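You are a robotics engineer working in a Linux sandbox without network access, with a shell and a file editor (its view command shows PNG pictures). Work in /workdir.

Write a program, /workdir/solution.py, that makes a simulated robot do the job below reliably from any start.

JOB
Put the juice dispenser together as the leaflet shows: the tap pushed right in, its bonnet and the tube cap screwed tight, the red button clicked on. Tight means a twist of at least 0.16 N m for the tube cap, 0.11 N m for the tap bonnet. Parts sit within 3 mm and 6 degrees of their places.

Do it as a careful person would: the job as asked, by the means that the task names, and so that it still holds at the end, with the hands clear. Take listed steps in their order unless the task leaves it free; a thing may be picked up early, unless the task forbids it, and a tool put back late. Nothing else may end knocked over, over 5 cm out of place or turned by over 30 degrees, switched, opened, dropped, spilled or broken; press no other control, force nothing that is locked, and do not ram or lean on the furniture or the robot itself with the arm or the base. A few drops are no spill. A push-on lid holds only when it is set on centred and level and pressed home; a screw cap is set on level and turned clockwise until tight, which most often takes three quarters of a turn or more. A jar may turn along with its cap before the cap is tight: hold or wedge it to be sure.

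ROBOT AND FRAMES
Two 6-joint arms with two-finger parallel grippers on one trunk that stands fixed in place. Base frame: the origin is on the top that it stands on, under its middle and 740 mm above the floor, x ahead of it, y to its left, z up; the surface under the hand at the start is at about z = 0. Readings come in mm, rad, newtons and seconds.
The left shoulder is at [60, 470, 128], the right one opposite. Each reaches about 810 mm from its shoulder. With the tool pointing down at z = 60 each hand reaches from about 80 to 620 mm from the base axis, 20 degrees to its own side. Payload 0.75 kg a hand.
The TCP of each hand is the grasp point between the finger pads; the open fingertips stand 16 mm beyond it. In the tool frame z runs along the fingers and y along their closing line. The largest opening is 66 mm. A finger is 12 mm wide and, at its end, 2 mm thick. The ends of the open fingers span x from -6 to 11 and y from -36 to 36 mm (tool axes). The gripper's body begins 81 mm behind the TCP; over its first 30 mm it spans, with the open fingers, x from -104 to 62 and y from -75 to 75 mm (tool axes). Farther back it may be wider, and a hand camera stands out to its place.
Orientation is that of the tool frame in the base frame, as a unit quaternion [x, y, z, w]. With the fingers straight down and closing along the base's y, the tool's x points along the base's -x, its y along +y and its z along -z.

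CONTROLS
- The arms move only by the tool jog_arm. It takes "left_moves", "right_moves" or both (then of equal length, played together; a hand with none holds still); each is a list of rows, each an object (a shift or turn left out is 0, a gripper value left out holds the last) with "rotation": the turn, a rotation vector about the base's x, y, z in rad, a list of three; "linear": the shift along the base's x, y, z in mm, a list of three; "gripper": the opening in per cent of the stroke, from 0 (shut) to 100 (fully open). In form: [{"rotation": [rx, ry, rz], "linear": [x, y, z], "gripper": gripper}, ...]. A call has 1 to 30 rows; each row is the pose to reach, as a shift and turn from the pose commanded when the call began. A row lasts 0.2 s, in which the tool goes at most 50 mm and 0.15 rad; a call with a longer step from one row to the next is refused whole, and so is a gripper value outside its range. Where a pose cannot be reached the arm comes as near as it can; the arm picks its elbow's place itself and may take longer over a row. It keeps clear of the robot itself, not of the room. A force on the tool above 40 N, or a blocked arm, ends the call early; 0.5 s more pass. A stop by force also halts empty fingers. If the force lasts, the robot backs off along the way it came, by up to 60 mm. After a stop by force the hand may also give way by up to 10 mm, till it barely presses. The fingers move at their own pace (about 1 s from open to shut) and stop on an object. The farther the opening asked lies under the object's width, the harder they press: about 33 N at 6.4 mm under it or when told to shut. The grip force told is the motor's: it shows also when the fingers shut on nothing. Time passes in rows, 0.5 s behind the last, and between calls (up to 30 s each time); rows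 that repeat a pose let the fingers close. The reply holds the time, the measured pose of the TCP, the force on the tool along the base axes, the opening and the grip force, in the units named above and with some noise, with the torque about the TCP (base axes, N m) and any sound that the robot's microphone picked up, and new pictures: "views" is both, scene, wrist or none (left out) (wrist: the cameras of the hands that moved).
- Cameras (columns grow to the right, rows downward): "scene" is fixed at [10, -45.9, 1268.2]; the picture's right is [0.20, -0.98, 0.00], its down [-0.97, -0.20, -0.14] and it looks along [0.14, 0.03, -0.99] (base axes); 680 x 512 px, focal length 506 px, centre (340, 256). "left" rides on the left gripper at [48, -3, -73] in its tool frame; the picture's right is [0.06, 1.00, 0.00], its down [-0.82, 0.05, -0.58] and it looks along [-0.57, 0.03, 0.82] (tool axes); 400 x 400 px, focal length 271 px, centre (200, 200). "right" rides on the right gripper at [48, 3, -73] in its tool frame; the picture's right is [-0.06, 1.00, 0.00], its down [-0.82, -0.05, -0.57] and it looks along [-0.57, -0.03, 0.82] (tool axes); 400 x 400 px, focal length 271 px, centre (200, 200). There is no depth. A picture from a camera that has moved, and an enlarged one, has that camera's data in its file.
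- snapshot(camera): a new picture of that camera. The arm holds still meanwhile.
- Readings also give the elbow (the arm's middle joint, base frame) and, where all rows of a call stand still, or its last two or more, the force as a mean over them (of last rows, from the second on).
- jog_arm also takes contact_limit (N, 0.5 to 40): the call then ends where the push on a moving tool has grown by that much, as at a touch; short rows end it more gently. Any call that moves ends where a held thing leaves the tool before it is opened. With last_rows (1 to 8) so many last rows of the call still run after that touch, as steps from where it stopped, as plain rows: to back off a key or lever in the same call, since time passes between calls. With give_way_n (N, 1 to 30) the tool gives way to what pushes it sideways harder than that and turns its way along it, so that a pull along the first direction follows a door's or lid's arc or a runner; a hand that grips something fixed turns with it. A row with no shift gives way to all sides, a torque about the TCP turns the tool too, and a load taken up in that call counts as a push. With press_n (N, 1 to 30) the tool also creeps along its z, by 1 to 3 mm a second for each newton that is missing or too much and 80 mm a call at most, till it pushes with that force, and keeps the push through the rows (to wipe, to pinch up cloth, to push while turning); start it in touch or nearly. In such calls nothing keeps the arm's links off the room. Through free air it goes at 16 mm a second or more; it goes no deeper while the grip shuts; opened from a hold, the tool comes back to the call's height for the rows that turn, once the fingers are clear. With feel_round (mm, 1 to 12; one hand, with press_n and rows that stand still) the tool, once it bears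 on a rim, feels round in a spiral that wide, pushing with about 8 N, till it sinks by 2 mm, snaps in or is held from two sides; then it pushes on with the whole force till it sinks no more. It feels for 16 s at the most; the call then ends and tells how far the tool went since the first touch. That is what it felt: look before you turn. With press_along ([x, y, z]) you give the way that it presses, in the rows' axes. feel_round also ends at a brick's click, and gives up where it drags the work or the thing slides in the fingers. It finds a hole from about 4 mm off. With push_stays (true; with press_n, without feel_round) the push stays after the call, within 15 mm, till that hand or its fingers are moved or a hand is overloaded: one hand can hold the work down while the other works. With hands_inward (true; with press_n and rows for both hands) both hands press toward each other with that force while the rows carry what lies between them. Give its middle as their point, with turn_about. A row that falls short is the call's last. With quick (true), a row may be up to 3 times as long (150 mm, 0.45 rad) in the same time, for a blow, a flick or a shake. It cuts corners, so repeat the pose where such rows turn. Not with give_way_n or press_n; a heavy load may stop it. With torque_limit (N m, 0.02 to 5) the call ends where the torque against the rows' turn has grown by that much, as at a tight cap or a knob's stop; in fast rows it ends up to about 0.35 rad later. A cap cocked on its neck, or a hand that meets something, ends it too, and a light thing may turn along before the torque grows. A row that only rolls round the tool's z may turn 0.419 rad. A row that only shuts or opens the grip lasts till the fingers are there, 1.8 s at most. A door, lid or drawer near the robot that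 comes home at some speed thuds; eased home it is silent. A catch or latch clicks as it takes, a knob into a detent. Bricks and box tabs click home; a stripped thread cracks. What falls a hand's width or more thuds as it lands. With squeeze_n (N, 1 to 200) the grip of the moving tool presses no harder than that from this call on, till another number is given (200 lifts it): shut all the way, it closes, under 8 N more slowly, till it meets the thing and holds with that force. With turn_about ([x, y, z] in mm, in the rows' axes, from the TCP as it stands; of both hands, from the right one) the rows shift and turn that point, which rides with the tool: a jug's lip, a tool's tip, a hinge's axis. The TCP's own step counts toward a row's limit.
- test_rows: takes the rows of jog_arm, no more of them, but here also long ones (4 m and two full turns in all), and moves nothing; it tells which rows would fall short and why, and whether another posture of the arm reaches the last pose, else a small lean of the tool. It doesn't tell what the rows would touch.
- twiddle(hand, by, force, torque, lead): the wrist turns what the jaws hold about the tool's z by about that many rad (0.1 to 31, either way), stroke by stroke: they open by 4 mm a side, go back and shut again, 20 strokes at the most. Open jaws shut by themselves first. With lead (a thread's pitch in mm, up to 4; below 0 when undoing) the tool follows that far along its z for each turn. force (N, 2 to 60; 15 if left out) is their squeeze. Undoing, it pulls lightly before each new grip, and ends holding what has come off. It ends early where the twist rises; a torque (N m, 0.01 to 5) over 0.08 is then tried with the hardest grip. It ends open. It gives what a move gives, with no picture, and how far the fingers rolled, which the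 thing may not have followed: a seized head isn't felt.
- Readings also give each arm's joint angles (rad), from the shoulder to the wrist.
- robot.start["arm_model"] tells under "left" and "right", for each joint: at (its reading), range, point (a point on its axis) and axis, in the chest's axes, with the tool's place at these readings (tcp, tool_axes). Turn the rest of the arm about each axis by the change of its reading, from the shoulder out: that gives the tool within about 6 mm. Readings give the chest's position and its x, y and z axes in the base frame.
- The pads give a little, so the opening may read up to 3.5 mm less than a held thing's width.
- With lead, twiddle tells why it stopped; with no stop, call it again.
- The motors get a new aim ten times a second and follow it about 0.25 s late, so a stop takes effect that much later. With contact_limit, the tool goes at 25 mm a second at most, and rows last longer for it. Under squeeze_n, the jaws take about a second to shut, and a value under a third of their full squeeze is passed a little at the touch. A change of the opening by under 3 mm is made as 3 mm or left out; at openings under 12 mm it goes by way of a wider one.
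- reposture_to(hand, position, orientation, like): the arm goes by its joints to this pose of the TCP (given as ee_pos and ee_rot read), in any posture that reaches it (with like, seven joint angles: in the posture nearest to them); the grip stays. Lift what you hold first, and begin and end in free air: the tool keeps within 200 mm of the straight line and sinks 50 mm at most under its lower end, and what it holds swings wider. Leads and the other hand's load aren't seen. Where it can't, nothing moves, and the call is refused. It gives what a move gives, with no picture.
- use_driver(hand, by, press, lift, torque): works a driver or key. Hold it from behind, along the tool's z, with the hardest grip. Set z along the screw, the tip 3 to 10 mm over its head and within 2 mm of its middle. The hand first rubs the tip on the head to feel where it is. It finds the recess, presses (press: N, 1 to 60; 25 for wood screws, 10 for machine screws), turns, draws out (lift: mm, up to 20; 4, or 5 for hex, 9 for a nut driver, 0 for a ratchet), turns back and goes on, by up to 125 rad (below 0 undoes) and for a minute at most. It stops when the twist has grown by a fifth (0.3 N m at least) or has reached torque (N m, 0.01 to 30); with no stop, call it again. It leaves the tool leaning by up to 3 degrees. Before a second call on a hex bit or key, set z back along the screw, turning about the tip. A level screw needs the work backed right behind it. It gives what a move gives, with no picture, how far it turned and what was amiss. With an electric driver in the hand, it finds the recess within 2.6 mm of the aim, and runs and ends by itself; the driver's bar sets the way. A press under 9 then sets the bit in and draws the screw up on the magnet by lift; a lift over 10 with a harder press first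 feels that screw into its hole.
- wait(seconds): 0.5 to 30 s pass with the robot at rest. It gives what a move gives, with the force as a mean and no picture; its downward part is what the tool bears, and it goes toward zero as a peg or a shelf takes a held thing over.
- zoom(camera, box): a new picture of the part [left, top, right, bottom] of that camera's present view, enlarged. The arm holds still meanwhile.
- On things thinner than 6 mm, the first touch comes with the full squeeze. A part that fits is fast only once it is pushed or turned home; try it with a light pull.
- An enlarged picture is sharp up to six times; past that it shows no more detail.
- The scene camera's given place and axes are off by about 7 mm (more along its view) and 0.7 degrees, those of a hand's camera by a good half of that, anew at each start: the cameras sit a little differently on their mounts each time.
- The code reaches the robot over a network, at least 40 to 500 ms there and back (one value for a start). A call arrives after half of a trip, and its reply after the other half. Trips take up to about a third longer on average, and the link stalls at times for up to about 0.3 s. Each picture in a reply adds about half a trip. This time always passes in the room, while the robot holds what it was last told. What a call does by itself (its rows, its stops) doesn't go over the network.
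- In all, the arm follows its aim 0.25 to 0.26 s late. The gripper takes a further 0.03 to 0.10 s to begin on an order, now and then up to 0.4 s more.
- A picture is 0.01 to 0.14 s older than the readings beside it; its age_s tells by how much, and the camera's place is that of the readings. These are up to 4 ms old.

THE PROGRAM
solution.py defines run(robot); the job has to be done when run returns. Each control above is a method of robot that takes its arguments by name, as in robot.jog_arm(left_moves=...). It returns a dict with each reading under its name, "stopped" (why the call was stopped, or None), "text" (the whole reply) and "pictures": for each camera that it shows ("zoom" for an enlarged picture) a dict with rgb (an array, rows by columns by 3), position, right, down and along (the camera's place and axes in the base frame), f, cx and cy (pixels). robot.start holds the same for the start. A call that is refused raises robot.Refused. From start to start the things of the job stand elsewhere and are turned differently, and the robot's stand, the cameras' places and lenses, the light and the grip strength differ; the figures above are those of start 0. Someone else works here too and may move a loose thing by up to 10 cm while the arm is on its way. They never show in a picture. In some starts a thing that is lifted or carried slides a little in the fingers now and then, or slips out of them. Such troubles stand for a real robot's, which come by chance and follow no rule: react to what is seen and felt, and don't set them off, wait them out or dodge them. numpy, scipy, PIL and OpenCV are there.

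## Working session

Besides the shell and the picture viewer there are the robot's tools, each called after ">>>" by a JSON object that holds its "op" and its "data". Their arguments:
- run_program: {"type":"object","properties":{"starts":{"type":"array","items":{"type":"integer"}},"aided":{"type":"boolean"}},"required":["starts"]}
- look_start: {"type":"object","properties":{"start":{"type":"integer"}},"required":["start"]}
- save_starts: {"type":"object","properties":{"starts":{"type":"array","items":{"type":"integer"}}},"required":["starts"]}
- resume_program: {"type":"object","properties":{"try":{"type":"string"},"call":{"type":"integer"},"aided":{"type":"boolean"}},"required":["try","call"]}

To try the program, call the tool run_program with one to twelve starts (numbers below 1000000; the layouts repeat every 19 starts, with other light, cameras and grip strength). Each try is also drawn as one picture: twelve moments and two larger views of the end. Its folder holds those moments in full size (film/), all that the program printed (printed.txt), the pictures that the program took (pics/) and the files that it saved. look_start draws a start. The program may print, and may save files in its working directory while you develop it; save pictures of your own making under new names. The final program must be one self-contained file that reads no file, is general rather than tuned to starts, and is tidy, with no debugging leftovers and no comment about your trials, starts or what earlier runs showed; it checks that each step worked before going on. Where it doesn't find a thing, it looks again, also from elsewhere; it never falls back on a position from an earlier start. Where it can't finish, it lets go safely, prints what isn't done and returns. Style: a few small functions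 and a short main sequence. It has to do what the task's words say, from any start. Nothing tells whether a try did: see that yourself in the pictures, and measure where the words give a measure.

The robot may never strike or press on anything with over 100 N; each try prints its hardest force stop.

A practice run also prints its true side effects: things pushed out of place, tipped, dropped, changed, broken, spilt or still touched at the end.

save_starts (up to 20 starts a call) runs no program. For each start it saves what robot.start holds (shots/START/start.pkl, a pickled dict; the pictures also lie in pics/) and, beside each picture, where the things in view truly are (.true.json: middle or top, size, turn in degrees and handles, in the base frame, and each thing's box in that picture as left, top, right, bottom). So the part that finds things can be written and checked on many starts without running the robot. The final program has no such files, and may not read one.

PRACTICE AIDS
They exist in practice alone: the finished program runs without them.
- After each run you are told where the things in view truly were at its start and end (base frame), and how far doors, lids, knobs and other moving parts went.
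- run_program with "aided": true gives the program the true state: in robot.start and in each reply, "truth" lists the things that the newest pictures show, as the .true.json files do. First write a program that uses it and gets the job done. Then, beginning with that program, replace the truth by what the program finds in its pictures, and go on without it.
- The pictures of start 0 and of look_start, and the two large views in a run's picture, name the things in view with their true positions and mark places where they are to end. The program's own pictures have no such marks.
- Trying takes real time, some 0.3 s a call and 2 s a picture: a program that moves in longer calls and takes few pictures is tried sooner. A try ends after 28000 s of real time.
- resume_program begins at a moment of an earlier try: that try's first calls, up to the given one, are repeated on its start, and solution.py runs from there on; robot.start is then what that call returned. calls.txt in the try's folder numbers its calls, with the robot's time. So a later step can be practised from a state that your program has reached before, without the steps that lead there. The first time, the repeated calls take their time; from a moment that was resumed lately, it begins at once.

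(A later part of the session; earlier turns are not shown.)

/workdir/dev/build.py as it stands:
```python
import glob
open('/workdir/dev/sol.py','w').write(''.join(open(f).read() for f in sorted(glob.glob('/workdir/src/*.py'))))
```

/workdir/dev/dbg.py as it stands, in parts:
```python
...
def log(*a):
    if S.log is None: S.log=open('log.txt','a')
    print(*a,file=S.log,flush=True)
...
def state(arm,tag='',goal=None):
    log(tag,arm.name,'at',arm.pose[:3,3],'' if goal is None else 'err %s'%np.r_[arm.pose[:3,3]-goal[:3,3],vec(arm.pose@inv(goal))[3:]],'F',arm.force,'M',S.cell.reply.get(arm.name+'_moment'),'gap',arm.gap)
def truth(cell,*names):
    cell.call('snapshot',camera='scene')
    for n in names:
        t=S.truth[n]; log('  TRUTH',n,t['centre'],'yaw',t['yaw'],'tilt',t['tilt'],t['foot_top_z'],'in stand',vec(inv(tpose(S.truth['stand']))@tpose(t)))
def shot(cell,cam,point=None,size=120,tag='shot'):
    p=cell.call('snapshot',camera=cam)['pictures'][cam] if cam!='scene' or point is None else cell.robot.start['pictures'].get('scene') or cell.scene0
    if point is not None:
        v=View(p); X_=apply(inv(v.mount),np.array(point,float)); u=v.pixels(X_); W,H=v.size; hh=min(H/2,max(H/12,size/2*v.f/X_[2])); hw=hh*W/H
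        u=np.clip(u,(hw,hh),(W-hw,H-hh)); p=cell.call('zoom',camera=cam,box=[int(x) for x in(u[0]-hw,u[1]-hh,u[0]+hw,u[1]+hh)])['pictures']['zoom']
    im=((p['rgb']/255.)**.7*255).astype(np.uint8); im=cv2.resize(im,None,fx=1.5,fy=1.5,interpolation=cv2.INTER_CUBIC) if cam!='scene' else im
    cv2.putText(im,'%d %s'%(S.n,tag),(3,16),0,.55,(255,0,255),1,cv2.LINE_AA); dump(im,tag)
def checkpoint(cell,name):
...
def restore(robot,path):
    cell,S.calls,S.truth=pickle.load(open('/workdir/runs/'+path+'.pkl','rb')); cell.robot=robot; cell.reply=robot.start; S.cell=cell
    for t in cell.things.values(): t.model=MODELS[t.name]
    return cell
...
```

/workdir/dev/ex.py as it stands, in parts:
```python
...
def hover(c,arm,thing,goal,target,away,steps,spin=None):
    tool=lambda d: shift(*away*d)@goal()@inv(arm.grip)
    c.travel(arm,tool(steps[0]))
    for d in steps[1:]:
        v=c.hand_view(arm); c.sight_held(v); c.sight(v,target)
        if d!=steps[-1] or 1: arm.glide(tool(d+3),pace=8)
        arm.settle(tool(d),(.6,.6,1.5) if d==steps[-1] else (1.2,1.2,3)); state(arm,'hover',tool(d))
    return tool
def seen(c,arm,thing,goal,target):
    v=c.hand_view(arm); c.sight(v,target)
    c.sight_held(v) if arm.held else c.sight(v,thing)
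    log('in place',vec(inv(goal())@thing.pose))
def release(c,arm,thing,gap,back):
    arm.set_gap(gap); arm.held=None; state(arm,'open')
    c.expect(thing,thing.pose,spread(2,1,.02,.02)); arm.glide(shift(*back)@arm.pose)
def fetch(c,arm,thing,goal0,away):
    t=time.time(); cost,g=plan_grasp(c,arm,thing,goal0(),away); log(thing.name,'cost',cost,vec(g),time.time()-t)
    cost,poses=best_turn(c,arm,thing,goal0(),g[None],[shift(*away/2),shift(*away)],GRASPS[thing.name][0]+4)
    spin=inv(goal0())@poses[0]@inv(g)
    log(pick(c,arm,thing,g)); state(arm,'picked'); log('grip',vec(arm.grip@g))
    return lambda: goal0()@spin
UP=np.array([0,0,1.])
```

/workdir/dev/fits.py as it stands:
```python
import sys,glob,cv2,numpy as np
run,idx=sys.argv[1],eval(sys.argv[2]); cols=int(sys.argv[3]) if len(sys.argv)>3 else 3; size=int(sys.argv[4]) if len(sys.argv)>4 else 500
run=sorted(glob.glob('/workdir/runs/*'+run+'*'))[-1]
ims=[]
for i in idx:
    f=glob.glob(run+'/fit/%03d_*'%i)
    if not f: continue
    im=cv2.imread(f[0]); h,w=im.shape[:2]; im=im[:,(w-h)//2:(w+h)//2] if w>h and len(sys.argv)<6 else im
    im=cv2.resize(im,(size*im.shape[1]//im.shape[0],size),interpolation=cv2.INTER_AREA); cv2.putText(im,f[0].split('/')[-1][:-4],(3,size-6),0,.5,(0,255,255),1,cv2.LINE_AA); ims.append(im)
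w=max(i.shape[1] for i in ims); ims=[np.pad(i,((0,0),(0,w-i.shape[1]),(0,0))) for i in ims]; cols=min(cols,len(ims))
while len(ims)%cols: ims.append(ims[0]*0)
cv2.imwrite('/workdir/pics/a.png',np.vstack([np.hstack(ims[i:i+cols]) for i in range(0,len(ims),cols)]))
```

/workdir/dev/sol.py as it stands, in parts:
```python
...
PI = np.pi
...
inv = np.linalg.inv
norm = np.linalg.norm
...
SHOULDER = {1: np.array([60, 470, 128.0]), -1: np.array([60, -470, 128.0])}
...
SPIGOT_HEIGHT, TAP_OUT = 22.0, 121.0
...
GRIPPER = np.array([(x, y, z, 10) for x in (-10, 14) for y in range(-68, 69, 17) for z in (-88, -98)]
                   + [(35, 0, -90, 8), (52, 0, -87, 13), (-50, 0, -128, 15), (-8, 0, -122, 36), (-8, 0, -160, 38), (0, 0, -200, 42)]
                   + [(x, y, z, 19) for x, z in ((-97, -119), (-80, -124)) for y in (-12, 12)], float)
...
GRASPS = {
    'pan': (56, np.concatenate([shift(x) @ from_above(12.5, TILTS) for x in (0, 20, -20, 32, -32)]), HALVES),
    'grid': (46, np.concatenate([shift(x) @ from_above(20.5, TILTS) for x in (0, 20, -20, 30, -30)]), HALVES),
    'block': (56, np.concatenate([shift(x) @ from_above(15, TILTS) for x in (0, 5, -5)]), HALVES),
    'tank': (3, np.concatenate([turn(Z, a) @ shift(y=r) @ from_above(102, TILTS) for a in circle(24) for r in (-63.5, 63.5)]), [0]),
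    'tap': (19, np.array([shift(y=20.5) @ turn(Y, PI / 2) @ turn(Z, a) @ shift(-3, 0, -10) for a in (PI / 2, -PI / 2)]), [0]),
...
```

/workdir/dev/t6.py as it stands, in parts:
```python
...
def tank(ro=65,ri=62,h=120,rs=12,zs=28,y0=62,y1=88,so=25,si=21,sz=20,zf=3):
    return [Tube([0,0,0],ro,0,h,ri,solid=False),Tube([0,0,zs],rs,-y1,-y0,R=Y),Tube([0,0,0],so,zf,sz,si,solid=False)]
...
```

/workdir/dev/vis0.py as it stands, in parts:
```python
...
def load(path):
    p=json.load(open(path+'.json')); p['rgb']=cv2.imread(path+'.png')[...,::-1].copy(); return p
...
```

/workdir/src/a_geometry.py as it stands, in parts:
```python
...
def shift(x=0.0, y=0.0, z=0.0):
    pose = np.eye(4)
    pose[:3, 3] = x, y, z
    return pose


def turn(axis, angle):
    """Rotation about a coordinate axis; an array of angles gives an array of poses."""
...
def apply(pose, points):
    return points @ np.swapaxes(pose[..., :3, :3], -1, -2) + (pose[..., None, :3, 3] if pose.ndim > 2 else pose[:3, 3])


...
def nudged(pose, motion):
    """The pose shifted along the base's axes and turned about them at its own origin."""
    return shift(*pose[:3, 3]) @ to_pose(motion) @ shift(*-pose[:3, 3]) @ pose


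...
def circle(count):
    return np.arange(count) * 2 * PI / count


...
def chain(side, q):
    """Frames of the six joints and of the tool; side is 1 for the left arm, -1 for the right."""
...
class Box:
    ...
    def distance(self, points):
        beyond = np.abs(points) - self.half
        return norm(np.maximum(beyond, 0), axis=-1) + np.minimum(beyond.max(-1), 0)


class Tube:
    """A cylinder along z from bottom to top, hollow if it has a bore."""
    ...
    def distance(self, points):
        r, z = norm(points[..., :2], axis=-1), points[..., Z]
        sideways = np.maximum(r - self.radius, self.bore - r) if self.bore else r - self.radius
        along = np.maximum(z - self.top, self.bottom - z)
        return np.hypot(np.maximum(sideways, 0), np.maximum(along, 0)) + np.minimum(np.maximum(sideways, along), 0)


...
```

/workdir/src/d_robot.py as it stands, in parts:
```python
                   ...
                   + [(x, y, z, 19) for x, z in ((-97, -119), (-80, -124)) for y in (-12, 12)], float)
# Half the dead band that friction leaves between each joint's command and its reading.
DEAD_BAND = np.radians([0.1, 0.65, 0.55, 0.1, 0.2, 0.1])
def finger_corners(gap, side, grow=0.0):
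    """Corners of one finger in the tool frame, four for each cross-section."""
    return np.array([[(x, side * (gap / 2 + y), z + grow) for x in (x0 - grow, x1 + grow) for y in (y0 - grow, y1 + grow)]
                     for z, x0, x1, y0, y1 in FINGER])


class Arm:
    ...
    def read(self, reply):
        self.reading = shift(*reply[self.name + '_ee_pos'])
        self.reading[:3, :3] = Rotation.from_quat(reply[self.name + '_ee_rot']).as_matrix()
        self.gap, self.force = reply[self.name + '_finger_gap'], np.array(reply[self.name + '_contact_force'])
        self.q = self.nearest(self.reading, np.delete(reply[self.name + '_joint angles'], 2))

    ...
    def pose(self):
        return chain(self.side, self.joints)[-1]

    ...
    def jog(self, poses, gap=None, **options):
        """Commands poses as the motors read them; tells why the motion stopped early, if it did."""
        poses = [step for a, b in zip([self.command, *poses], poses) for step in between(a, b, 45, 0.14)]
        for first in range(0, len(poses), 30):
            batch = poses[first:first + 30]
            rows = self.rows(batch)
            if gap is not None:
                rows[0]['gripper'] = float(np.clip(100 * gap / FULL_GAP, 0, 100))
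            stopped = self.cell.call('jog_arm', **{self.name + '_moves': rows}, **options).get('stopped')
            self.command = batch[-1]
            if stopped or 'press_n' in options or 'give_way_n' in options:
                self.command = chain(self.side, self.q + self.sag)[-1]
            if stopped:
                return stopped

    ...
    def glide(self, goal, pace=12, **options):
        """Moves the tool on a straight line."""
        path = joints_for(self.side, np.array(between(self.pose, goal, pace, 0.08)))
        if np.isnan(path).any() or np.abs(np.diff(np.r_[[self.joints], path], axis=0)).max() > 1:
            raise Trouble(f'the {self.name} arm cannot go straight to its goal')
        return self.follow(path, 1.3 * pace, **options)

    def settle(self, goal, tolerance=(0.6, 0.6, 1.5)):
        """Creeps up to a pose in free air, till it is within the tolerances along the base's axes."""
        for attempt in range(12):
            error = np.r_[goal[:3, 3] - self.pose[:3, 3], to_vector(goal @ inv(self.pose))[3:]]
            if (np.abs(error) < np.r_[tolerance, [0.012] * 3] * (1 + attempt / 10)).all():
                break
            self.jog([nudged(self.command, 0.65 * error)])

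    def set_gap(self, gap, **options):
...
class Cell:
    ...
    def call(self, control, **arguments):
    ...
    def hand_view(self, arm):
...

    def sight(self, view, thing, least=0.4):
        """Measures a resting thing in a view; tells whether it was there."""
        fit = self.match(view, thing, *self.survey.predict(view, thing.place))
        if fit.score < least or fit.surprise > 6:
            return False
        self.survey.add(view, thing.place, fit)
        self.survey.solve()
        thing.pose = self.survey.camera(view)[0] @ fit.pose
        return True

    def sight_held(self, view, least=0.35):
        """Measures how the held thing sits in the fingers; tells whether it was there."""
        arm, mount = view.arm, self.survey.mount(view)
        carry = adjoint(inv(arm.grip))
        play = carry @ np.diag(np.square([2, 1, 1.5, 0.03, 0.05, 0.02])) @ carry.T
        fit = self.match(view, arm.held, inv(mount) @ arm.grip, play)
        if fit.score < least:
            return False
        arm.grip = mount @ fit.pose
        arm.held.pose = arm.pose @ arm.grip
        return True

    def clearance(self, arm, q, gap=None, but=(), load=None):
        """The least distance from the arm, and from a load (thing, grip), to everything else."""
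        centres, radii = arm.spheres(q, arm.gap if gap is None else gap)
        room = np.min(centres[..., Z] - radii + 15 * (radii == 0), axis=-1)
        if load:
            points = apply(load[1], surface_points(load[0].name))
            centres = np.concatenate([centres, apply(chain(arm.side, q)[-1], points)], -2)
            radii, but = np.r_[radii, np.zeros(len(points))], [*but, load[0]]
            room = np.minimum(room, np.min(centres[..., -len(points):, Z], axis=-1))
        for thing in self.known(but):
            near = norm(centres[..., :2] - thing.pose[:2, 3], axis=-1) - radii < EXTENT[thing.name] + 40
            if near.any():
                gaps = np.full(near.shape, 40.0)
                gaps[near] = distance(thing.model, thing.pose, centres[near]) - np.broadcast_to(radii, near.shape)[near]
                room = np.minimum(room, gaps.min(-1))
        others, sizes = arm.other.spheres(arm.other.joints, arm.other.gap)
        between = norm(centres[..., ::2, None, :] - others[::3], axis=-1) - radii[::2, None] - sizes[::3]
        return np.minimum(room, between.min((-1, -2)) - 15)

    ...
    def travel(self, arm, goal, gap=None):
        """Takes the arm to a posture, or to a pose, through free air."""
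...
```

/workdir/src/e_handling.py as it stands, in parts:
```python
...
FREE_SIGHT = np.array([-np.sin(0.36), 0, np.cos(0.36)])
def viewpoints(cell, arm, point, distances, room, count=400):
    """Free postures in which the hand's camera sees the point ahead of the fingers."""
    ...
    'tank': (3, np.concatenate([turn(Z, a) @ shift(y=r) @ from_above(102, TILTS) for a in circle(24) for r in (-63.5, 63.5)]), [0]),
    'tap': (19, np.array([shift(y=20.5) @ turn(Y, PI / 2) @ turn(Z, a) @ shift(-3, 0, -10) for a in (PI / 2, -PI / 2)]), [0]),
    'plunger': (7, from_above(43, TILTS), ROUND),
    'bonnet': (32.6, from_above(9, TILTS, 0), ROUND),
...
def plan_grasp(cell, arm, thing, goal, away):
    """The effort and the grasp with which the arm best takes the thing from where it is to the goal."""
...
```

```bash
cd /workdir; cat $(ls -d runs/* | tail -1)/log.txt | sed 's/the arm would meet the robot.s //' | awk '{printf "%s | ", $0; if (NR%5==0) print ""}' | cut -c1-400
```

```text
-90 20 0 0 0 140 body | -90 20 0 0 45 160 body | -90 20 0 0 90 160 body | -90 20 0 0 135 160 body | -90 20 0 0 165 150 body | 
-90 20 20 0 0 120 body | -90 20 20 0 45 140 body | -90 20 20 0 90 140 body | -90 20 20 0 135 140 body | -90 20 20 0 165 120 body | 
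-90 20 -20 0 0 200 body | -90 20 -20 0 45 190 body | -90 20 -20 0 90 210 body | -90 20 -20 0 135 210 body | -90 20 -20 0 165 240 body | 
-90 20 0 20 0 160 body | -90 20 0 20 45 170 body | -90 20 0 20 90 180 body | -90 20 0 20 135 160 joint 6 at its end (1 is at the shoulder) | -90 20 0 20 165 70 joint 6 at its end (1 is at the shoulder) | 
-90 100 0 0 0 120 body | -90 100 0 0 45 130 body | -90 100 0 0 90 140 body | -90 100 0 0 135 130 body | -90 100 0 0 165 120 body | 
-90 100 20 0 0 120 body | -90 100 20 0 45 100 body | -90 100 20 0 90 100 body | -90 100 20 0 135 120 body | -90 100 20 0 165 120 body | 
-90 100 -20 0 0 110 body | -90 100 -20 0 45 130 body | -90 100 -20 0 90 140 body | -90 100 -20 0 135 130 body | -90 100 -20 0 165 150 body | 
-90 100 0 20 0 120 body | -90 100 0 20 45 120 body | -90 100 0 20 90 140 body | -90 100 0 20 135 130 body | -90 100 0 20 165 70 joint 6 at its end (1 is at the shoulder) | 
-45 20 0 0 0 140 body | -45 20 0 0 45 170 body | -45 20 0 0 90 170 body | -45 20 0 0 135 170 body | -45 20 0 0 165 150 body | 
-45 20 20 0 0 120 body | -45 20 20 0 45 150 body | -45 20 20 0 90 150 body | -45 20 20 0 135 140 body | -45 20 20 0 165 120 body | 
-45 20 -20 0 0 200 body | -45 20 -20 0 45 200 body | -45 20 -20 0 90 220 body | -45 20 -20 0 135 210 body | -45 20 -20 0 165 250 body | 
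-45 20 0 20 0 160 body | -45 20 0 20 45 170 body | -45 20 0 20 90 170 body | -45 20 0 20 135 160 body | -45 20 0 20 165 70 joint 6 at its end (1 is at the shoulder) | 
-45 100 0 0 0 120 body | -45 100 0 0 45 140 body | -45 100 0 0 90 140 body | -45 100 0 0 135 130 body | -45 100 0 0 165 120 body | 
-45 100 20 0 0 110 body | -45 100 20 0 45 100 body | -45 100 20 0 90 100 body | -45 100 20 0 135 100 body | -45 100 20 0 165 110 body | 
-45 100 -20 0 0 120 body | -45 100 -20 0 45 140 body | -45 100 -20 0 90 140 body | -45 100 -20 0 135 130 body | -45 100 -20 0 165 150 body | 
-45 100 0 20 0 120 body | -45 100 0 20 45 100 body | -45 100 0 20 90 140 body | -45 100 0 20 135 140 body | -45 100 0 20 165 70 joint 6 at its end (1 is at the shoulder) | 
0 20 0 0 0 130 body | 0 20 0 0 45 160 body | 0 20 0 0 90 160 body | 0 20 0 0 135 160 body | 0 20 0 0 165 150 body | 
0 20 20 0 0 120 body | 0 20 20 0 45 150 body | 0 20 20 0 90 140 body | 0 20 20 0 135 140 body | 0 20 20 0 165 120 body | 
0 20 -20 0 0 190 body | 0 20 -20 0 45 200 body | 0 20 -20 0 90 210 body | 0 20 -20 0 135 210 body | 0 20 -20 0 165 240 body | 
0 20 0 20 0 160 body | 0 20 0 20 45 160 body | 0 20 0 20 90 180 body | 0 20 0 20 135 160 body | 0 20 0 20 165 70 joint 6 at its end (1 is at the shoulder) | 
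0 100 0 0 0 120 body | 0 100 0 0 45 130 body | 0 100 0 0 90 130 body | 0 100 0 0 135 120 body | 0 100 0 0 165 110 body | 
0 100 20 0 0 120 body | 0 100 20 0 45 100 body | 0 100 20 0 90 90 body | 0 100 20 0 135 100 body | 0 100 20 0 165 110 body | 
0 100 -20 0 0 110 body | 0 100 -20 0 45 130 body | 0 100 -20 0 90 140 body | 0 100 -20 0 135 120 body | 0 100 -20 0 165 150 body | 
0 100 0 20 0 110 body | 0 100 0 20 45 100 body | 0 100 0 20 90 130 body | 0 100 0 20 135 120 body | 0 100 0 20 165 70 joint 6 at its end (1 is at the shoulder) | 
left hand would fall short: row 1, 2, 3, 4, 5, 6, 7, 8, 9, 10, 11, 12, 13, 14, 15, 16, 17, 18, 19, 20, 21, 22, 23, 24, 25 (row 1: joint 6 at its end (1 is at the shoulder); short by 2.0 mm and 0.087 rad; no clear posture reaches the last pose from here) | 
```

```bash
cd /workdir; cat > /tmp/p.py <<'E'
import sys; sys.path.insert(0,'/workdir/dev')
from dbg import *
out=pickle.load(open('/workdir/runs/019_start16/out.pkl','rb'))
P=np.array([p for p,m in out if m and 'body' in m])
f=np.concatenate([finger_corners(53,s).reshape(-1,3) for s in(-1,1)]); C=np.r_[f,GRIPPER[:,:3]]; R=np.r_[0*f[:,0],GRIPPER[:,3]]
W=apply(P,C)-(60,470,0)
from scipy.optimize import minimize
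def cl(p):
    return np.min([(Tube(p[0],0,p[1]).distance(W)-R).min(1),(Tube(p[2],0,p[3]).distance(W)-R).min(1)],0)
for p0 in([110,30,70,180],[100,60,60,170],[120,20,90,130]):
    r=minimize(lambda p:(cl(p)**2*np.where(cl(p)>0,4,1)).mean(),p0,method='Nelder-Mead'); print(r.x,np.percentile(cl(r.x),[0,10,50,90,100]))
d=Tube(1,0,1); r=norm(W[...,:2],axis=-1)-R
for z in range(0,300,25):
    m=np.abs(W[...,2]-z)<13; print(z,np.sort(np.where(m,r,999).min(1))[:8])
E
python3 /tmp/p.py
```

```text
[138.4  12.  109.5  95.3] [-15.6  -8.9  -4.2   0.9  21.4]
[112.3  91.1  48.6 121.1] [-15.4  -9.3  -3.    0.9  21.6]
[138.4  12.  111.1  92.2] [-14.3  -8.8  -3.3   0.6  22.1]
0 [108.2 108.2 108.2 109.3 109.3 109.3 115.  115. ]
25 [107.8 107.8 108.1 108.1 108.1 108.7 109.4 109.4]
50 [105.9 105.9 107.4 107.6 107.6 107.8 108.4 108.4]
75 [ 94.6  96.8  97.7  97.7  98.4  99.4  99.5 100.1]
100 [57.8 65.  67.1 67.1 67.8 67.8 69.  69.3]
125 [51.  51.1 51.1 52.9 52.9 59.4 60.4 60.4]
150 [35.9 35.9 35.9 37.  37.  37.1 37.1 37.1]
175 [ 3.8  3.8  3.8 18.4 18.4 28.4 33.7 33.7]
200 [14.3 14.3 14.3 31.8 32.1 32.1 35.9 35.9]
225 [-0.1  7.8  7.8 26.7 36.2 37.2 39.8 39.8]
250 [22.2 24.8 24.8 32.2 32.2 34.8 42.2 42.2]
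275 [-0.4 -0.4  9.6  9.6 19.6 19.6 19.6 19.6]
```

```bash
cd /workdir; python3 - <<'E'
s=open('src/d_robot.py').read()
s=s.replace('''            stopped = self.cell.call('jog_arm', **{self.name + '_moves': rows}, **options).get('stopped')
''','''            reply = self.cell.call('jog_arm', **{self.name + '_moves': rows}, **options)
            stopped = reply.get('stopped') or ('out of reach' if 'out of reach' in reply['text'] else None)
''')
s=s.replace('''            self.jog([nudged(self.command, 0.65 * error)])
''','''            if self.jog([nudged(self.command, 0.65 * error)]):
                break
''')
s=s.replace('''        room = np.min(centres[..., Z] - radii + 15 * (radii == 0), axis=-1)
''','''        room = np.min(centres[..., Z] - radii + 15 * (radii == 0), axis=-1)
        room = np.minimum(room, np.min((distance(ARM_BASE, shift(*SHOULDER[arm.side]), centres) - radii)[..., :-14], -1))
''')
s=s.replace('''# Half the dead band''','''ARM_BASE = [Tube(115, -128, -30), Tube(62, -128, 70)]
# Half the dead band''')
s=s.replace("def sight(self, view, thing, least=0.4):","def sight(self, view, thing, least=0.4):")
s=s.replace("if fit.score < least or fit.surprise > 6:","if fit.score < least * CLARITY.get(thing.name, 1) or fit.surprise > 6:")
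s=s.replace("        if fit.score < least:\n","        if fit.score < least * CLARITY.get(arm.held.name, 1):\n")
open('src/d_robot.py','w').write(s)
open('src/b_parts.py','a').write("CLARITY = {'tank': 0.45}\n")
E
(cd dev; python3 build.py)
cat > solution.py <<'E'
import sys; sys.path.insert(0,'/workdir/dev')
from ex import *
def run(robot):
    c=restore(robot,'018_start16/grid'); T=c.things; arm=c.left; st=T['stand']
    for n,rel,mouth in(('block',shift(0,0,112),23),('tank',shift(0,0,135),12)):
        goal=fetch(c,arm,T[n],lambda: st.pose@rel,UP*(mouth+30))
        tool=hover(c,arm,T[n],goal,st,UP,(mouth+30,mouth+12,mouth+3))
        arm.glide(tool(0),pace=3,free=False); state(arm,'down',tool(0))
        arm.jog([arm.command]*3,press_n=4,press_along=[0,0,-1]); state(arm,'pressed',tool(0))
        seen(c,arm,T[n],goal,st)
        release(c,arm,T[n],GRASPS[n][0]+7,UP*50); seen(c,arm,T[n],goal,st); truth(c,n)
        checkpoint(c,n)
E
```

```text
(no output)
```

>>> {"op": "resume_program", "data": {"try": "runs/018_start16", "call": 111, "aided": true}}

```text
start 16: the program ran to its end; ended at 313 s after 62 calls; force stops 0; side effects: none; picture: runs/020_start16/film.png
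truly, at the start (base frame, mm): dispenser stand middle [215.0, -18.0, 74.0], turned -103.0 degrees; drip pan middle [481.0, 12.0, 8.0], turned -77.0 degrees; drip grid middle [195.0, 154.0, 11.0], turned 150.0 degrees; cooling block middle [174.0, 347.0, 11.0], turned -171.0 degrees; juice tank middle [375.0, 314.0, 60.0], turned -27.0 degrees; tap body middle [367.0, -488.0, 12.0], turned 29.0 degrees; valve plunger middle [135.0, -342.0, 35.0], turned -112.0 degrees; ice tube middle [467.0, -103.0, 60.0], turned -118.0 degrees; tank lid middle [360.0, -320.0, 24.0], turned -101.0 degrees; tap bonnet middle [168.0, -184.0, 8.0], turned 80.0 degrees; tap button middle [185.0, -425.0, 8.0], turned -87.0 degrees; tube cap middle [336.0, -194.0, 8.0], turned -1.0 degrees; tap holder middle [167.0, -317.0, 14.0], turned -112.0 degrees; leaflet middle [565.0, -388.0, 133.0], turned -90.0 degrees
truly, at the end (base frame, mm): dispenser stand middle [215.0, -18.0, 74.0], turned -103.0 degrees; drip pan middle [140.0, 0.0, 14.0], turned -103.0 degrees; drip grid middle [140.0, 0.0, 21.0], turned 77.0 degrees; cooling block middle [258.0, -29.0, 123.0], turned -103.0 degrees; juice tank middle [246.0, -27.0, 195.0], turned -102.0 degrees; tap body middle [367.0, -488.0, 12.0], turned 29.0 degrees; valve plunger middle [135.0, -342.0, 35.0], turned -112.0 degrees; ice tube middle [467.0, -103.0, 60.0], turned -118.0 degrees; tank lid middle [360.0, -320.0, 24.0], turned -101.0 degrees; tap bonnet middle [168.0, -184.0, 8.0], turned 80.0 degrees; tap button middle [185.0, -425.0, 8.0], turned -87.0 degrees; tube cap middle [336.0, -194.0, 8.0], turned -1.0 degrees; tap holder middle [167.0, -317.0, 14.0], turned -112.0 degrees; leaflet middle [565.0, -388.0, 133.0], turned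 -90.0 degrees
checkpoint block 142
checkpoint tank 173
```

```bash
cd /workdir; cat $(ls -d runs/* | tail -1)/log.txt
```

```text
block cost 4.137454970718664 [ -2.2   0.   24.9   0.  156.    0. ] 0.07818007469177246
  fit 0 left block score 0.94 n 77 surprise 1.2 moved [-6.2  5.7  0.6 -0.1 -0.   0.3] vs truth [-4.9  3.8  0.6 -0.1 -0.   0.3]
  fit 1 left block score 0.94 n 126 surprise 1.1 moved [-0.1  0.5  0.4 -0.1  0.2 -0.1] vs truth [-4.8  4.1  0.5 -0.2  0.2  0.2]
  fit 2 left block score 0.76 n 165 surprise 1.0 moved [ 0.8  0.7  0.4 -0.3  0.3  0.1] vs truth [-4.2  4.   0.7  0.3  1.   0.1]
True
picked left at [182.2 343.6  67.4]  F [-0.2 -0.5 -5.5] M None gap 55.4
grip [-0.6  0.3  0.5  0.3  0.1  0.1]
  fit 3 left block score 0.69 n 160 surprise 1.8 moved [-0.4  0.1 -2.8 -0.2 -0.1 -0.4] vs truth [ 4.5  2.3 -1.1 -0.7 -1.4 -0.4]
  fit 4 left stand score 0.52 n 89 surprise 1.3 moved [ 0.1 -0.9 -0.6 -0.2 -0.  -0. ] vs truth [ 2.5  2.9 -0.4  0.1  0.2 -0.3]
hover left at [261.8 -28.3 177.4] err [ 1.2  0.7  2.8  0.2 -0.2  0.3] F [-2.3  4.1 -1.6] M [0.0, 0.06, -0.04] gap 55.2
  fit 5 left block score 0.69 n 156 surprise 0.6 moved [-0.5  0.5  0.   0.7 -0.2 -0.1] vs truth [ 3.6  3.4 -1.   0.9  0.2 -0.1]
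  fit 6 left stand score 0.49 n 100 surprise 0.9 moved [ 0.3  0.1 -0.3 -0.1  0.1  0.1] vs truth [ 2.7  3.9 -0.1  0.2  0.3 -0.2]
hover left at [261.  -29.9 163.8] err [ 0.4  0.3 -2.   0.2  0.2  0.1] F [ 0.  -0.1 -2.6] M [-0.14, -0.12, 0.04] gap 55.2
down left at [260.6 -30.1 140.3] err [ 0.1  0.   0.5  0.   0.2 -0.3] F [1.8 1.  1.4] M [0.19, 0.03, -0.03] gap 55.2
  #137 t=264 jog_arm {'press_n': 4, 'press_along': [0, 0, -1]} STOP: None | 
pressed left at [260.7 -31.7 138.7] err [ 0.1 -1.5 -1.1 -0.5  0.2 -0. ] F [ 2.3 -0.2 11. ] M [0.44, 0.36, -0.15] gap 55.2
  fit 7 left stand score 0.62 n 222 surprise 2.0 moved [ 0.8 -0.2 -0.7 -0.3  0.1  0.1] vs truth [ 3.2  3.6 -0.6  0.   0.4 -0.2]
  fit 8 left block score 0.76 n 129 surprise 0.4 moved [ 0.2 -0.1  0.3  0.2  0.4  0.2] vs truth [ 4.1  3.9 -0.9  0.4  0.2 -0.1]
in place [ 1.4  0.3 -0.3  0.3 -0.2  0.1]
open left at [260.6 -31.4 134.8]  F [ 0.9 -0.9  1.7] M [0.15, 0.08, -0.02] gap 63.1
  fit 9 left stand score 0.66 n 269 surprise 1.4 moved [ 0.5 -0.2 -0.7 -0.   0.1  0. ] vs truth [ 3.   3.7 -0.5  0.2  0.3 -0.3]
  fit 10 left block score 0.94 n 93 surprise 2.7 moved [ 0.1 -0.1  3.5  0.1 -0.4 -0.2] vs truth [ 4.   3.5 -1.3  0.2 -0.1 -0.2]
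in place [ 1.5  0.3 -1.1 -0.  -0.4  0.1]
  TRUTH block [258.0, -29.0, 123.0] yaw -103.0 tilt 0 [112.0, 133.0] in stand [  1.    0.1 112.    0.    0.    0. ]
CHECKPOINT block call 142
tank cost 1.3310773783595113 [ -0.8 -63.5 112.2  -0.  164.    0. ] 0.5049047470092773
  fit 11 left tank score 0.33 n 247 surprise 1.3 moved [ 7.1 -2.1  0.6  0.2 -0.  -1.4] vs truth [ 7.6 -0.8  0.6  0.2 -0.  -1.4]
  fit 12 left tank score 0.31 n 330 surprise 1.6 moved [ 0.2  0.4  1.2  0.2 -0.  -0.1] vs truth [ 7.7 -0.6  1.3  0.3 -0.  -1.5]
  fit 13 left tank score 0.26 n 333 surprise 1.4 moved [ 1.4 -0.4  0.1 -0.8 -0.2 -0.7] vs truth [ 6.9 -1.4  1.4 -0.9 -0.4 -0.1]
True
picked left at [354.5 265.7 154.2]  F [ 0.  -0.1 -6.5] M None gap 3.1
grip [-0.   0.3 -1.4  0.7 -0.1  0.1]
  fit 14 left tank score 0.44 n 313 surprise 0.6 moved [ 0.5 -0.1  0.  -0.1 -0.  -0.7] vs truth [ 1.9  2.5 -1.  -0.4  1.9 -1.2]
  fit 15 left stand score 0.57 n 248 surprise 1.1 moved [-0.2 -0.4 -0.7  0.1  0.1  0. ] vs truth [ 2.1  3.5 -0.7  0.3  0.4 -0.3]
hover left at [197.5 -18.  265.9] err [ 0.2 -0.7 -2.7  0.2 -0.   0.2] F [  4.2 -10.2   0.7] M [0.12, 0.24, -0.05] gap 3.1
  fit 16 left tank score 0.43 n 318 surprise 1.0 moved [-1.   0.  -1.2 -0.3  0.3  0.4] vs truth [ 2.6  3.3 -1.6 -0.1  1.  -0.7]
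  fit 17 left stand score 0.62 n 228 surprise 1.1 moved [-0.1 -0.2 -0.8  0.   0.1  0. ] vs truth [ 2.2  3.7 -0.8  0.3  0.4 -0.3]
hover left at [197.2 -17.4 260.3] err [ 0.4 -0.3 -0.   0.1 -0.2 -0.3] F [  2.8 -12.    2.7] M [0.23, 0.15, -0.01] gap 3.3
down left at [196.7 -18.7 248.7] err [-0.1 -1.6  3.4 -0.5 -0.   0. ] F [ 1.9 -8.   3.3] M [0.38, 0.18, 0.06] gap 3.1
  #168 t=308 jog_arm {'press_n': 4, 'press_along': [0, 0, -1]} STOP: None | 
pressed left at [197.2 -19.  246.1] err [ 0.3 -2.   0.8 -0.5 -0.   0. ] F [ 3.5 -7.8  2. ] M [0.32, 0.2, 0.07] gap 3.3
  fit 18 left stand score 0.64 n 202 surprise 0.9 moved [-0.1 -0.3 -0.5  0.1  0.1  0. ] vs truth [ 2.2  3.6 -0.6  0.3  0.3 -0.3]
  fit 19 left tank score 0.36 n 337 surprise 1.3 moved [-1.8 -0.7 -0.6 -0.1  0.6  1.2] vs truth [ 2.6  3.1 -2.4  0.3  0.5 -0.1]
in place [ 1.   0.5  0.1 -0.   0.2  1.2]
open left at [197.  -19.  247.7]  F [  3.3 -10.    3.7] M [0.21, 0.11, -0.03] gap 10.3
  fit 20 left stand score 0.61 n 200 surprise 0.7 moved [-0.6  0.  -0.3  0.1  0.1  0. ] vs truth [ 1.7  3.9 -0.3  0.3  0.4 -0.3]
  fit 21 left tank score 0.41 n 245 surprise 1.4 moved [-1.9 -0.4 -1.3 -0.4  0.5 -0.1] vs truth [ 1.5  3.8  0.   0.1  0.6 -0.4]
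in place [ 0.6 -0.   0.4 -0.2  0.3  0.9]
  TRUTH tank [246.0, -27.0, 195.0] yaw -102.0 tilt 0 [135.0, 255.0] in stand [  1.6  -0.8 135.    0.    0.    1. ]
CHECKPOINT tank call 173
```

```bash
cd /workdir; python3 - <<'E'
s=open('src/e_handling.py').read()
a=s.index("    'tap': (19"); b=s.index("    'plunger': (7")
s=s[:a]+'''    'tap': (55, np.array([shift(z=-4.5) @ turn(Z, tilt) @ turn(Y, PI / 2) @ turn(Z, a) @ shift(-2.5, 0, -9)
                          for tilt in TILTS for a in (PI / 2, -PI / 2)]), [0]),
'''+s[b:]
open('src/e_handling.py','w').write(s)
E
(cd dev; python3 build.py)
cat > solution.py <<'E'
import sys; sys.path.insert(0,'/workdir/dev')
from ex import *
def run(robot):
    c=restore(robot,'020_start16/tank'); T=c.things; st=T['stand']; tap=T['tap']; tank=T['tank']; L,R=c.arms
    L.glide(shift(z=30)@L.pose)
    Q=viewpoints(c,L,apply(tank.pose,np.array([0,-87,22.])),(130,170),15,6000)
    F=chain(1,Q)[-1]; d=(F[:,:3,:3]@FREE_SIGHT)@tank.pose[:3,1]
    c.travel(L,Q[d.argmax()],66); c.sight(c.hand_view(L),tank); shot(c,'left')
    c.travel(L,shift(250,330,250)@turn(Y,PI))
    rest=turn(Y,PI/2); rest[2,3]=12.2
    best=[]
    for x,y in((420,70),(380,90),(130,-130),(430,20)):
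        for a in circle(12):
            spot=shift(x,y)@turn(Z,a)@rest
            c1,g1=plan_grasp(c,R,tap,spot,UP*40); p=tap.pose; tap.pose=spot
            goal=tank.pose@shift(0,-TAP_OUT,SPIGOT_HEIGHT); c2,g2=plan_grasp(c,L,tap,goal,-tank.pose[:3,1]*45); tap.pose=p
            best.append((c1+c2,c1,c2,x,y,a,spot))
    best.sort(key=lambda b:b[0]); log([np.round(b[:6],1) for b in best[:5]]); spot=best[0][-1]
    goal=fetch(c,R,tap,lambda: spot,UP*40); shot(c,'right')
    tool=lambda d: shift(z=d)@spot@inv(R.grip)
    c.travel(R,tool(40)); c.sight_held(c.hand_view(R)); R.glide(tool(8)); R.settle(tool(5),(3,3,1.5)); R.glide(tool(0),pace=3,free=False); state(R,'down',tool(0))
    release(c,R,tap,66,UP*50); c.sight(c.hand_view(R),tap); truth(c,'tap')
    c.travel(R,shift(250,-250,250)@turn(Y,PI))
    checkpoint(c,'relayed')
    goal=lambda: tank.pose@shift(0,-TAP_OUT,SPIGOT_HEIGHT); out=-tank.pose[:3,1]
    goal=fetch(c,L,tap,goal,out*45)
    tool=hover(c,L,tap,goal,tank,out,(50,35,25)); shot(c,'left'); truth(c,'tap','tank')
    checkpoint(c,'taphover')
E
```

```text
(no output)
```

>>> {"op": "resume_program", "data": {"try": "runs/020_start16", "call": 173, "aided": true}}

```text
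start 16: the program crashed; ended at 365 s after 27 calls; force stops 0; side effects: none; picture: runs/021_start16/film.png
truly, at the start (base frame, mm): dispenser stand middle [215.0, -18.0, 74.0], turned -103.0 degrees; drip pan middle [481.0, 12.0, 8.0], turned -77.0 degrees; drip grid middle [195.0, 154.0, 11.0], turned 150.0 degrees; cooling block middle [174.0, 347.0, 11.0], turned -171.0 degrees; juice tank middle [375.0, 314.0, 60.0], turned -27.0 degrees; tap body middle [367.0, -488.0, 12.0], turned 29.0 degrees; valve plunger middle [135.0, -342.0, 35.0], turned -112.0 degrees; ice tube middle [467.0, -103.0, 60.0], turned -118.0 degrees; tank lid middle [360.0, -320.0, 24.0], turned -101.0 degrees; tap bonnet middle [168.0, -184.0, 8.0], turned 80.0 degrees; tap button middle [185.0, -425.0, 8.0], turned -87.0 degrees; tube cap middle [336.0, -194.0, 8.0], turned -1.0 degrees; tap holder middle [167.0, -317.0, 14.0], turned -112.0 degrees; leaflet middle [565.0, -388.0, 133.0], turned -90.0 degrees
truly, at the end (base frame, mm): dispenser stand middle [215.0, -18.0, 74.0], turned -103.0 degrees; drip pan middle [140.0, 0.0, 14.0], turned -103.0 degrees; drip grid middle [140.0, 0.0, 21.0], turned 77.0 degrees; cooling block middle [258.0, -29.0, 123.0], turned -103.0 degrees; juice tank middle [247.0, -27.0, 195.0], turned -102.0 degrees; tap body middle [112.0, -114.0, 12.0], turned 122.0 degrees; valve plunger middle [135.0, -342.0, 35.0], turned -112.0 degrees; ice tube middle [467.0, -103.0, 60.0], turned -118.0 degrees; tank lid middle [360.0, -320.0, 24.0], turned -101.0 degrees; tap bonnet middle [168.0, -184.0, 8.0], turned 80.0 degrees; tap button middle [185.0, -425.0, 8.0], turned -87.0 degrees; tube cap middle [336.0, -194.0,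 8.0], turned -1.0 degrees; tap holder middle [167.0, -317.0, 14.0], turned -112.0 degrees; leaflet middle [565.0, -388.0, 133.0], turned -90.0 degrees
checkpoint relayed 200
Traceback (most recent call last):
  File "solution.py", line 26, in run
    goal=fetch(c,L,tap,goal,out*45)
  File "/workdir/dev/ex.py", line 21, in fetch
    log(pick(c,arm,thing,g)); state(arm,'picked'); log('grip',vec(arm.grip@g))
        ~~~~^^^^^^^^^^^^^^^
  File "/workdir/dev/sol.py", line 894, in pick
    cell.travel(arm, shift(z=60) @ thing.pose @ grasp, opening(thing))
    ~~~~~~~~~~~^^^^^^^^^^^^^^^^^^^^^^^^^^^^^^^^^^^^^^^^^^^^^^^^^^^^^^^
  File "/workdir/dev/sol.py", line 772, in travel
    stopped = arm.follow(self.route(arm, q, max(arm.gap, gap or 0)), 25 if arm.held else 35, gap=gap)
                         ~~~~~~~~~~^^^^^^^^^^^^^^^^^^^^^^^^^^^^^^^^
  File "/workdir/dev/sol.py", line 765, in route
    raise Trouble(f'the {arm.name} arm finds no free way')
sol.Trouble: the left arm finds no free way
```

```bash
cd /workdir; cat $(ls -d runs/* | tail -1)/log.txt
```

```text
  fit 0 left tank score 0.47 n 532 surprise 1.6 moved [ 0.5 -0.5 -1.2 -0.1 -0.3  0.2] vs truth [ 2.6  2.4 -0.6  0.1  0.2 -0.2]
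[array([   2.5,    0.6,    2. ,  130. , -130. ,    0.5]), array([   2.6,    0.5,    2.1,  130. , -130. ,    0. ]), array([  2.8,   1.8,   1. , 430. ,  20. ,   0. ]), array([  3.5,   2.7,   0.8, 420. ,  70. ,   0. ]), array([   3.6,    0.6,    2.9,  130. , -130. ,    1. ])]
tap cost 0.5806470294601757 [ -9.    2.5  -4.5 -69.3  69.3 -69.3] 0.0317530632019043
  fit 2 right tap score 0.70 n 218 surprise 1.4 moved [ 1.  -2.1  4.9  0.1 -0.1  0.1] vs truth [ 1.  -1.2  3.5  0.1 -0.1  0.1]
  fit 3 right tap score 0.67 n 252 surprise 0.7 moved [ 0.4 -0.3  0.  -0.  -0.1  0.1] vs truth [ 0.5 -1.1  3.6  0.1 -0.1  0.1]
  fit 4 right tap score 0.80 n 268 surprise 0.6 moved [ 0.6  0.5  0.  -0.2  0.1  1.4] vs truth [  1.2   2.6   9.  -13.8  -0.1   1.5]
True
picked right at [ 350.9 -502.4   61.6]  F [-0.4 -0.4 -4.9] M None gap 54.8
grip [-0.8  0.3  0.8 -0.2 -1.2 -0. ]
  fit 6 right tap score 0.68 n 265 surprise 0.6 moved [-0.2  0.1  0.4 -0.  -1.  -0.5] vs truth [  0.6  31.6 -26.1 127.3   0.1  -1.4]
down right at [ 124.8 -131.9   21.5] err [-0.6 -0.9 -0.4 -0.5 -0.1  0.2] F [ 0.  -0.5  3.1] M [-0.18, -0.02, 0.02] gap 54.8
open right at [ 125.3 -130.2   21.6]  F [-0.2  2.8  2.1] M [-0.16, 0.0, 0.01] gap 65.8
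  fit 7 right tap score 0.61 n 212 surprise 1.3 moved [ 1.4 -1.1 -1.3 -0.7 -0.4  0.1] vs truth [ 1.6 -1.4  1.4  0.9 -0.1  0.3]
  TRUTH tap [112.0, -114.0, 12.0] yaw 122.0 tilt 90 [-1.0, 26.0] in stand [ 129.2 -104.5   12.  -100.8   41.8  100.8]
CHECKPOINT relayed call 200
tap cost 2.052992764236926 [ -8.6   3.7  -4.5 -65.3  75.1 -75.1] 0.02462315559387207
```

```bash
cd /workdir; python3 dev/fits.py 021 "[0,1,2,3,4,5]" 3 600
```

```text
(no output)
```

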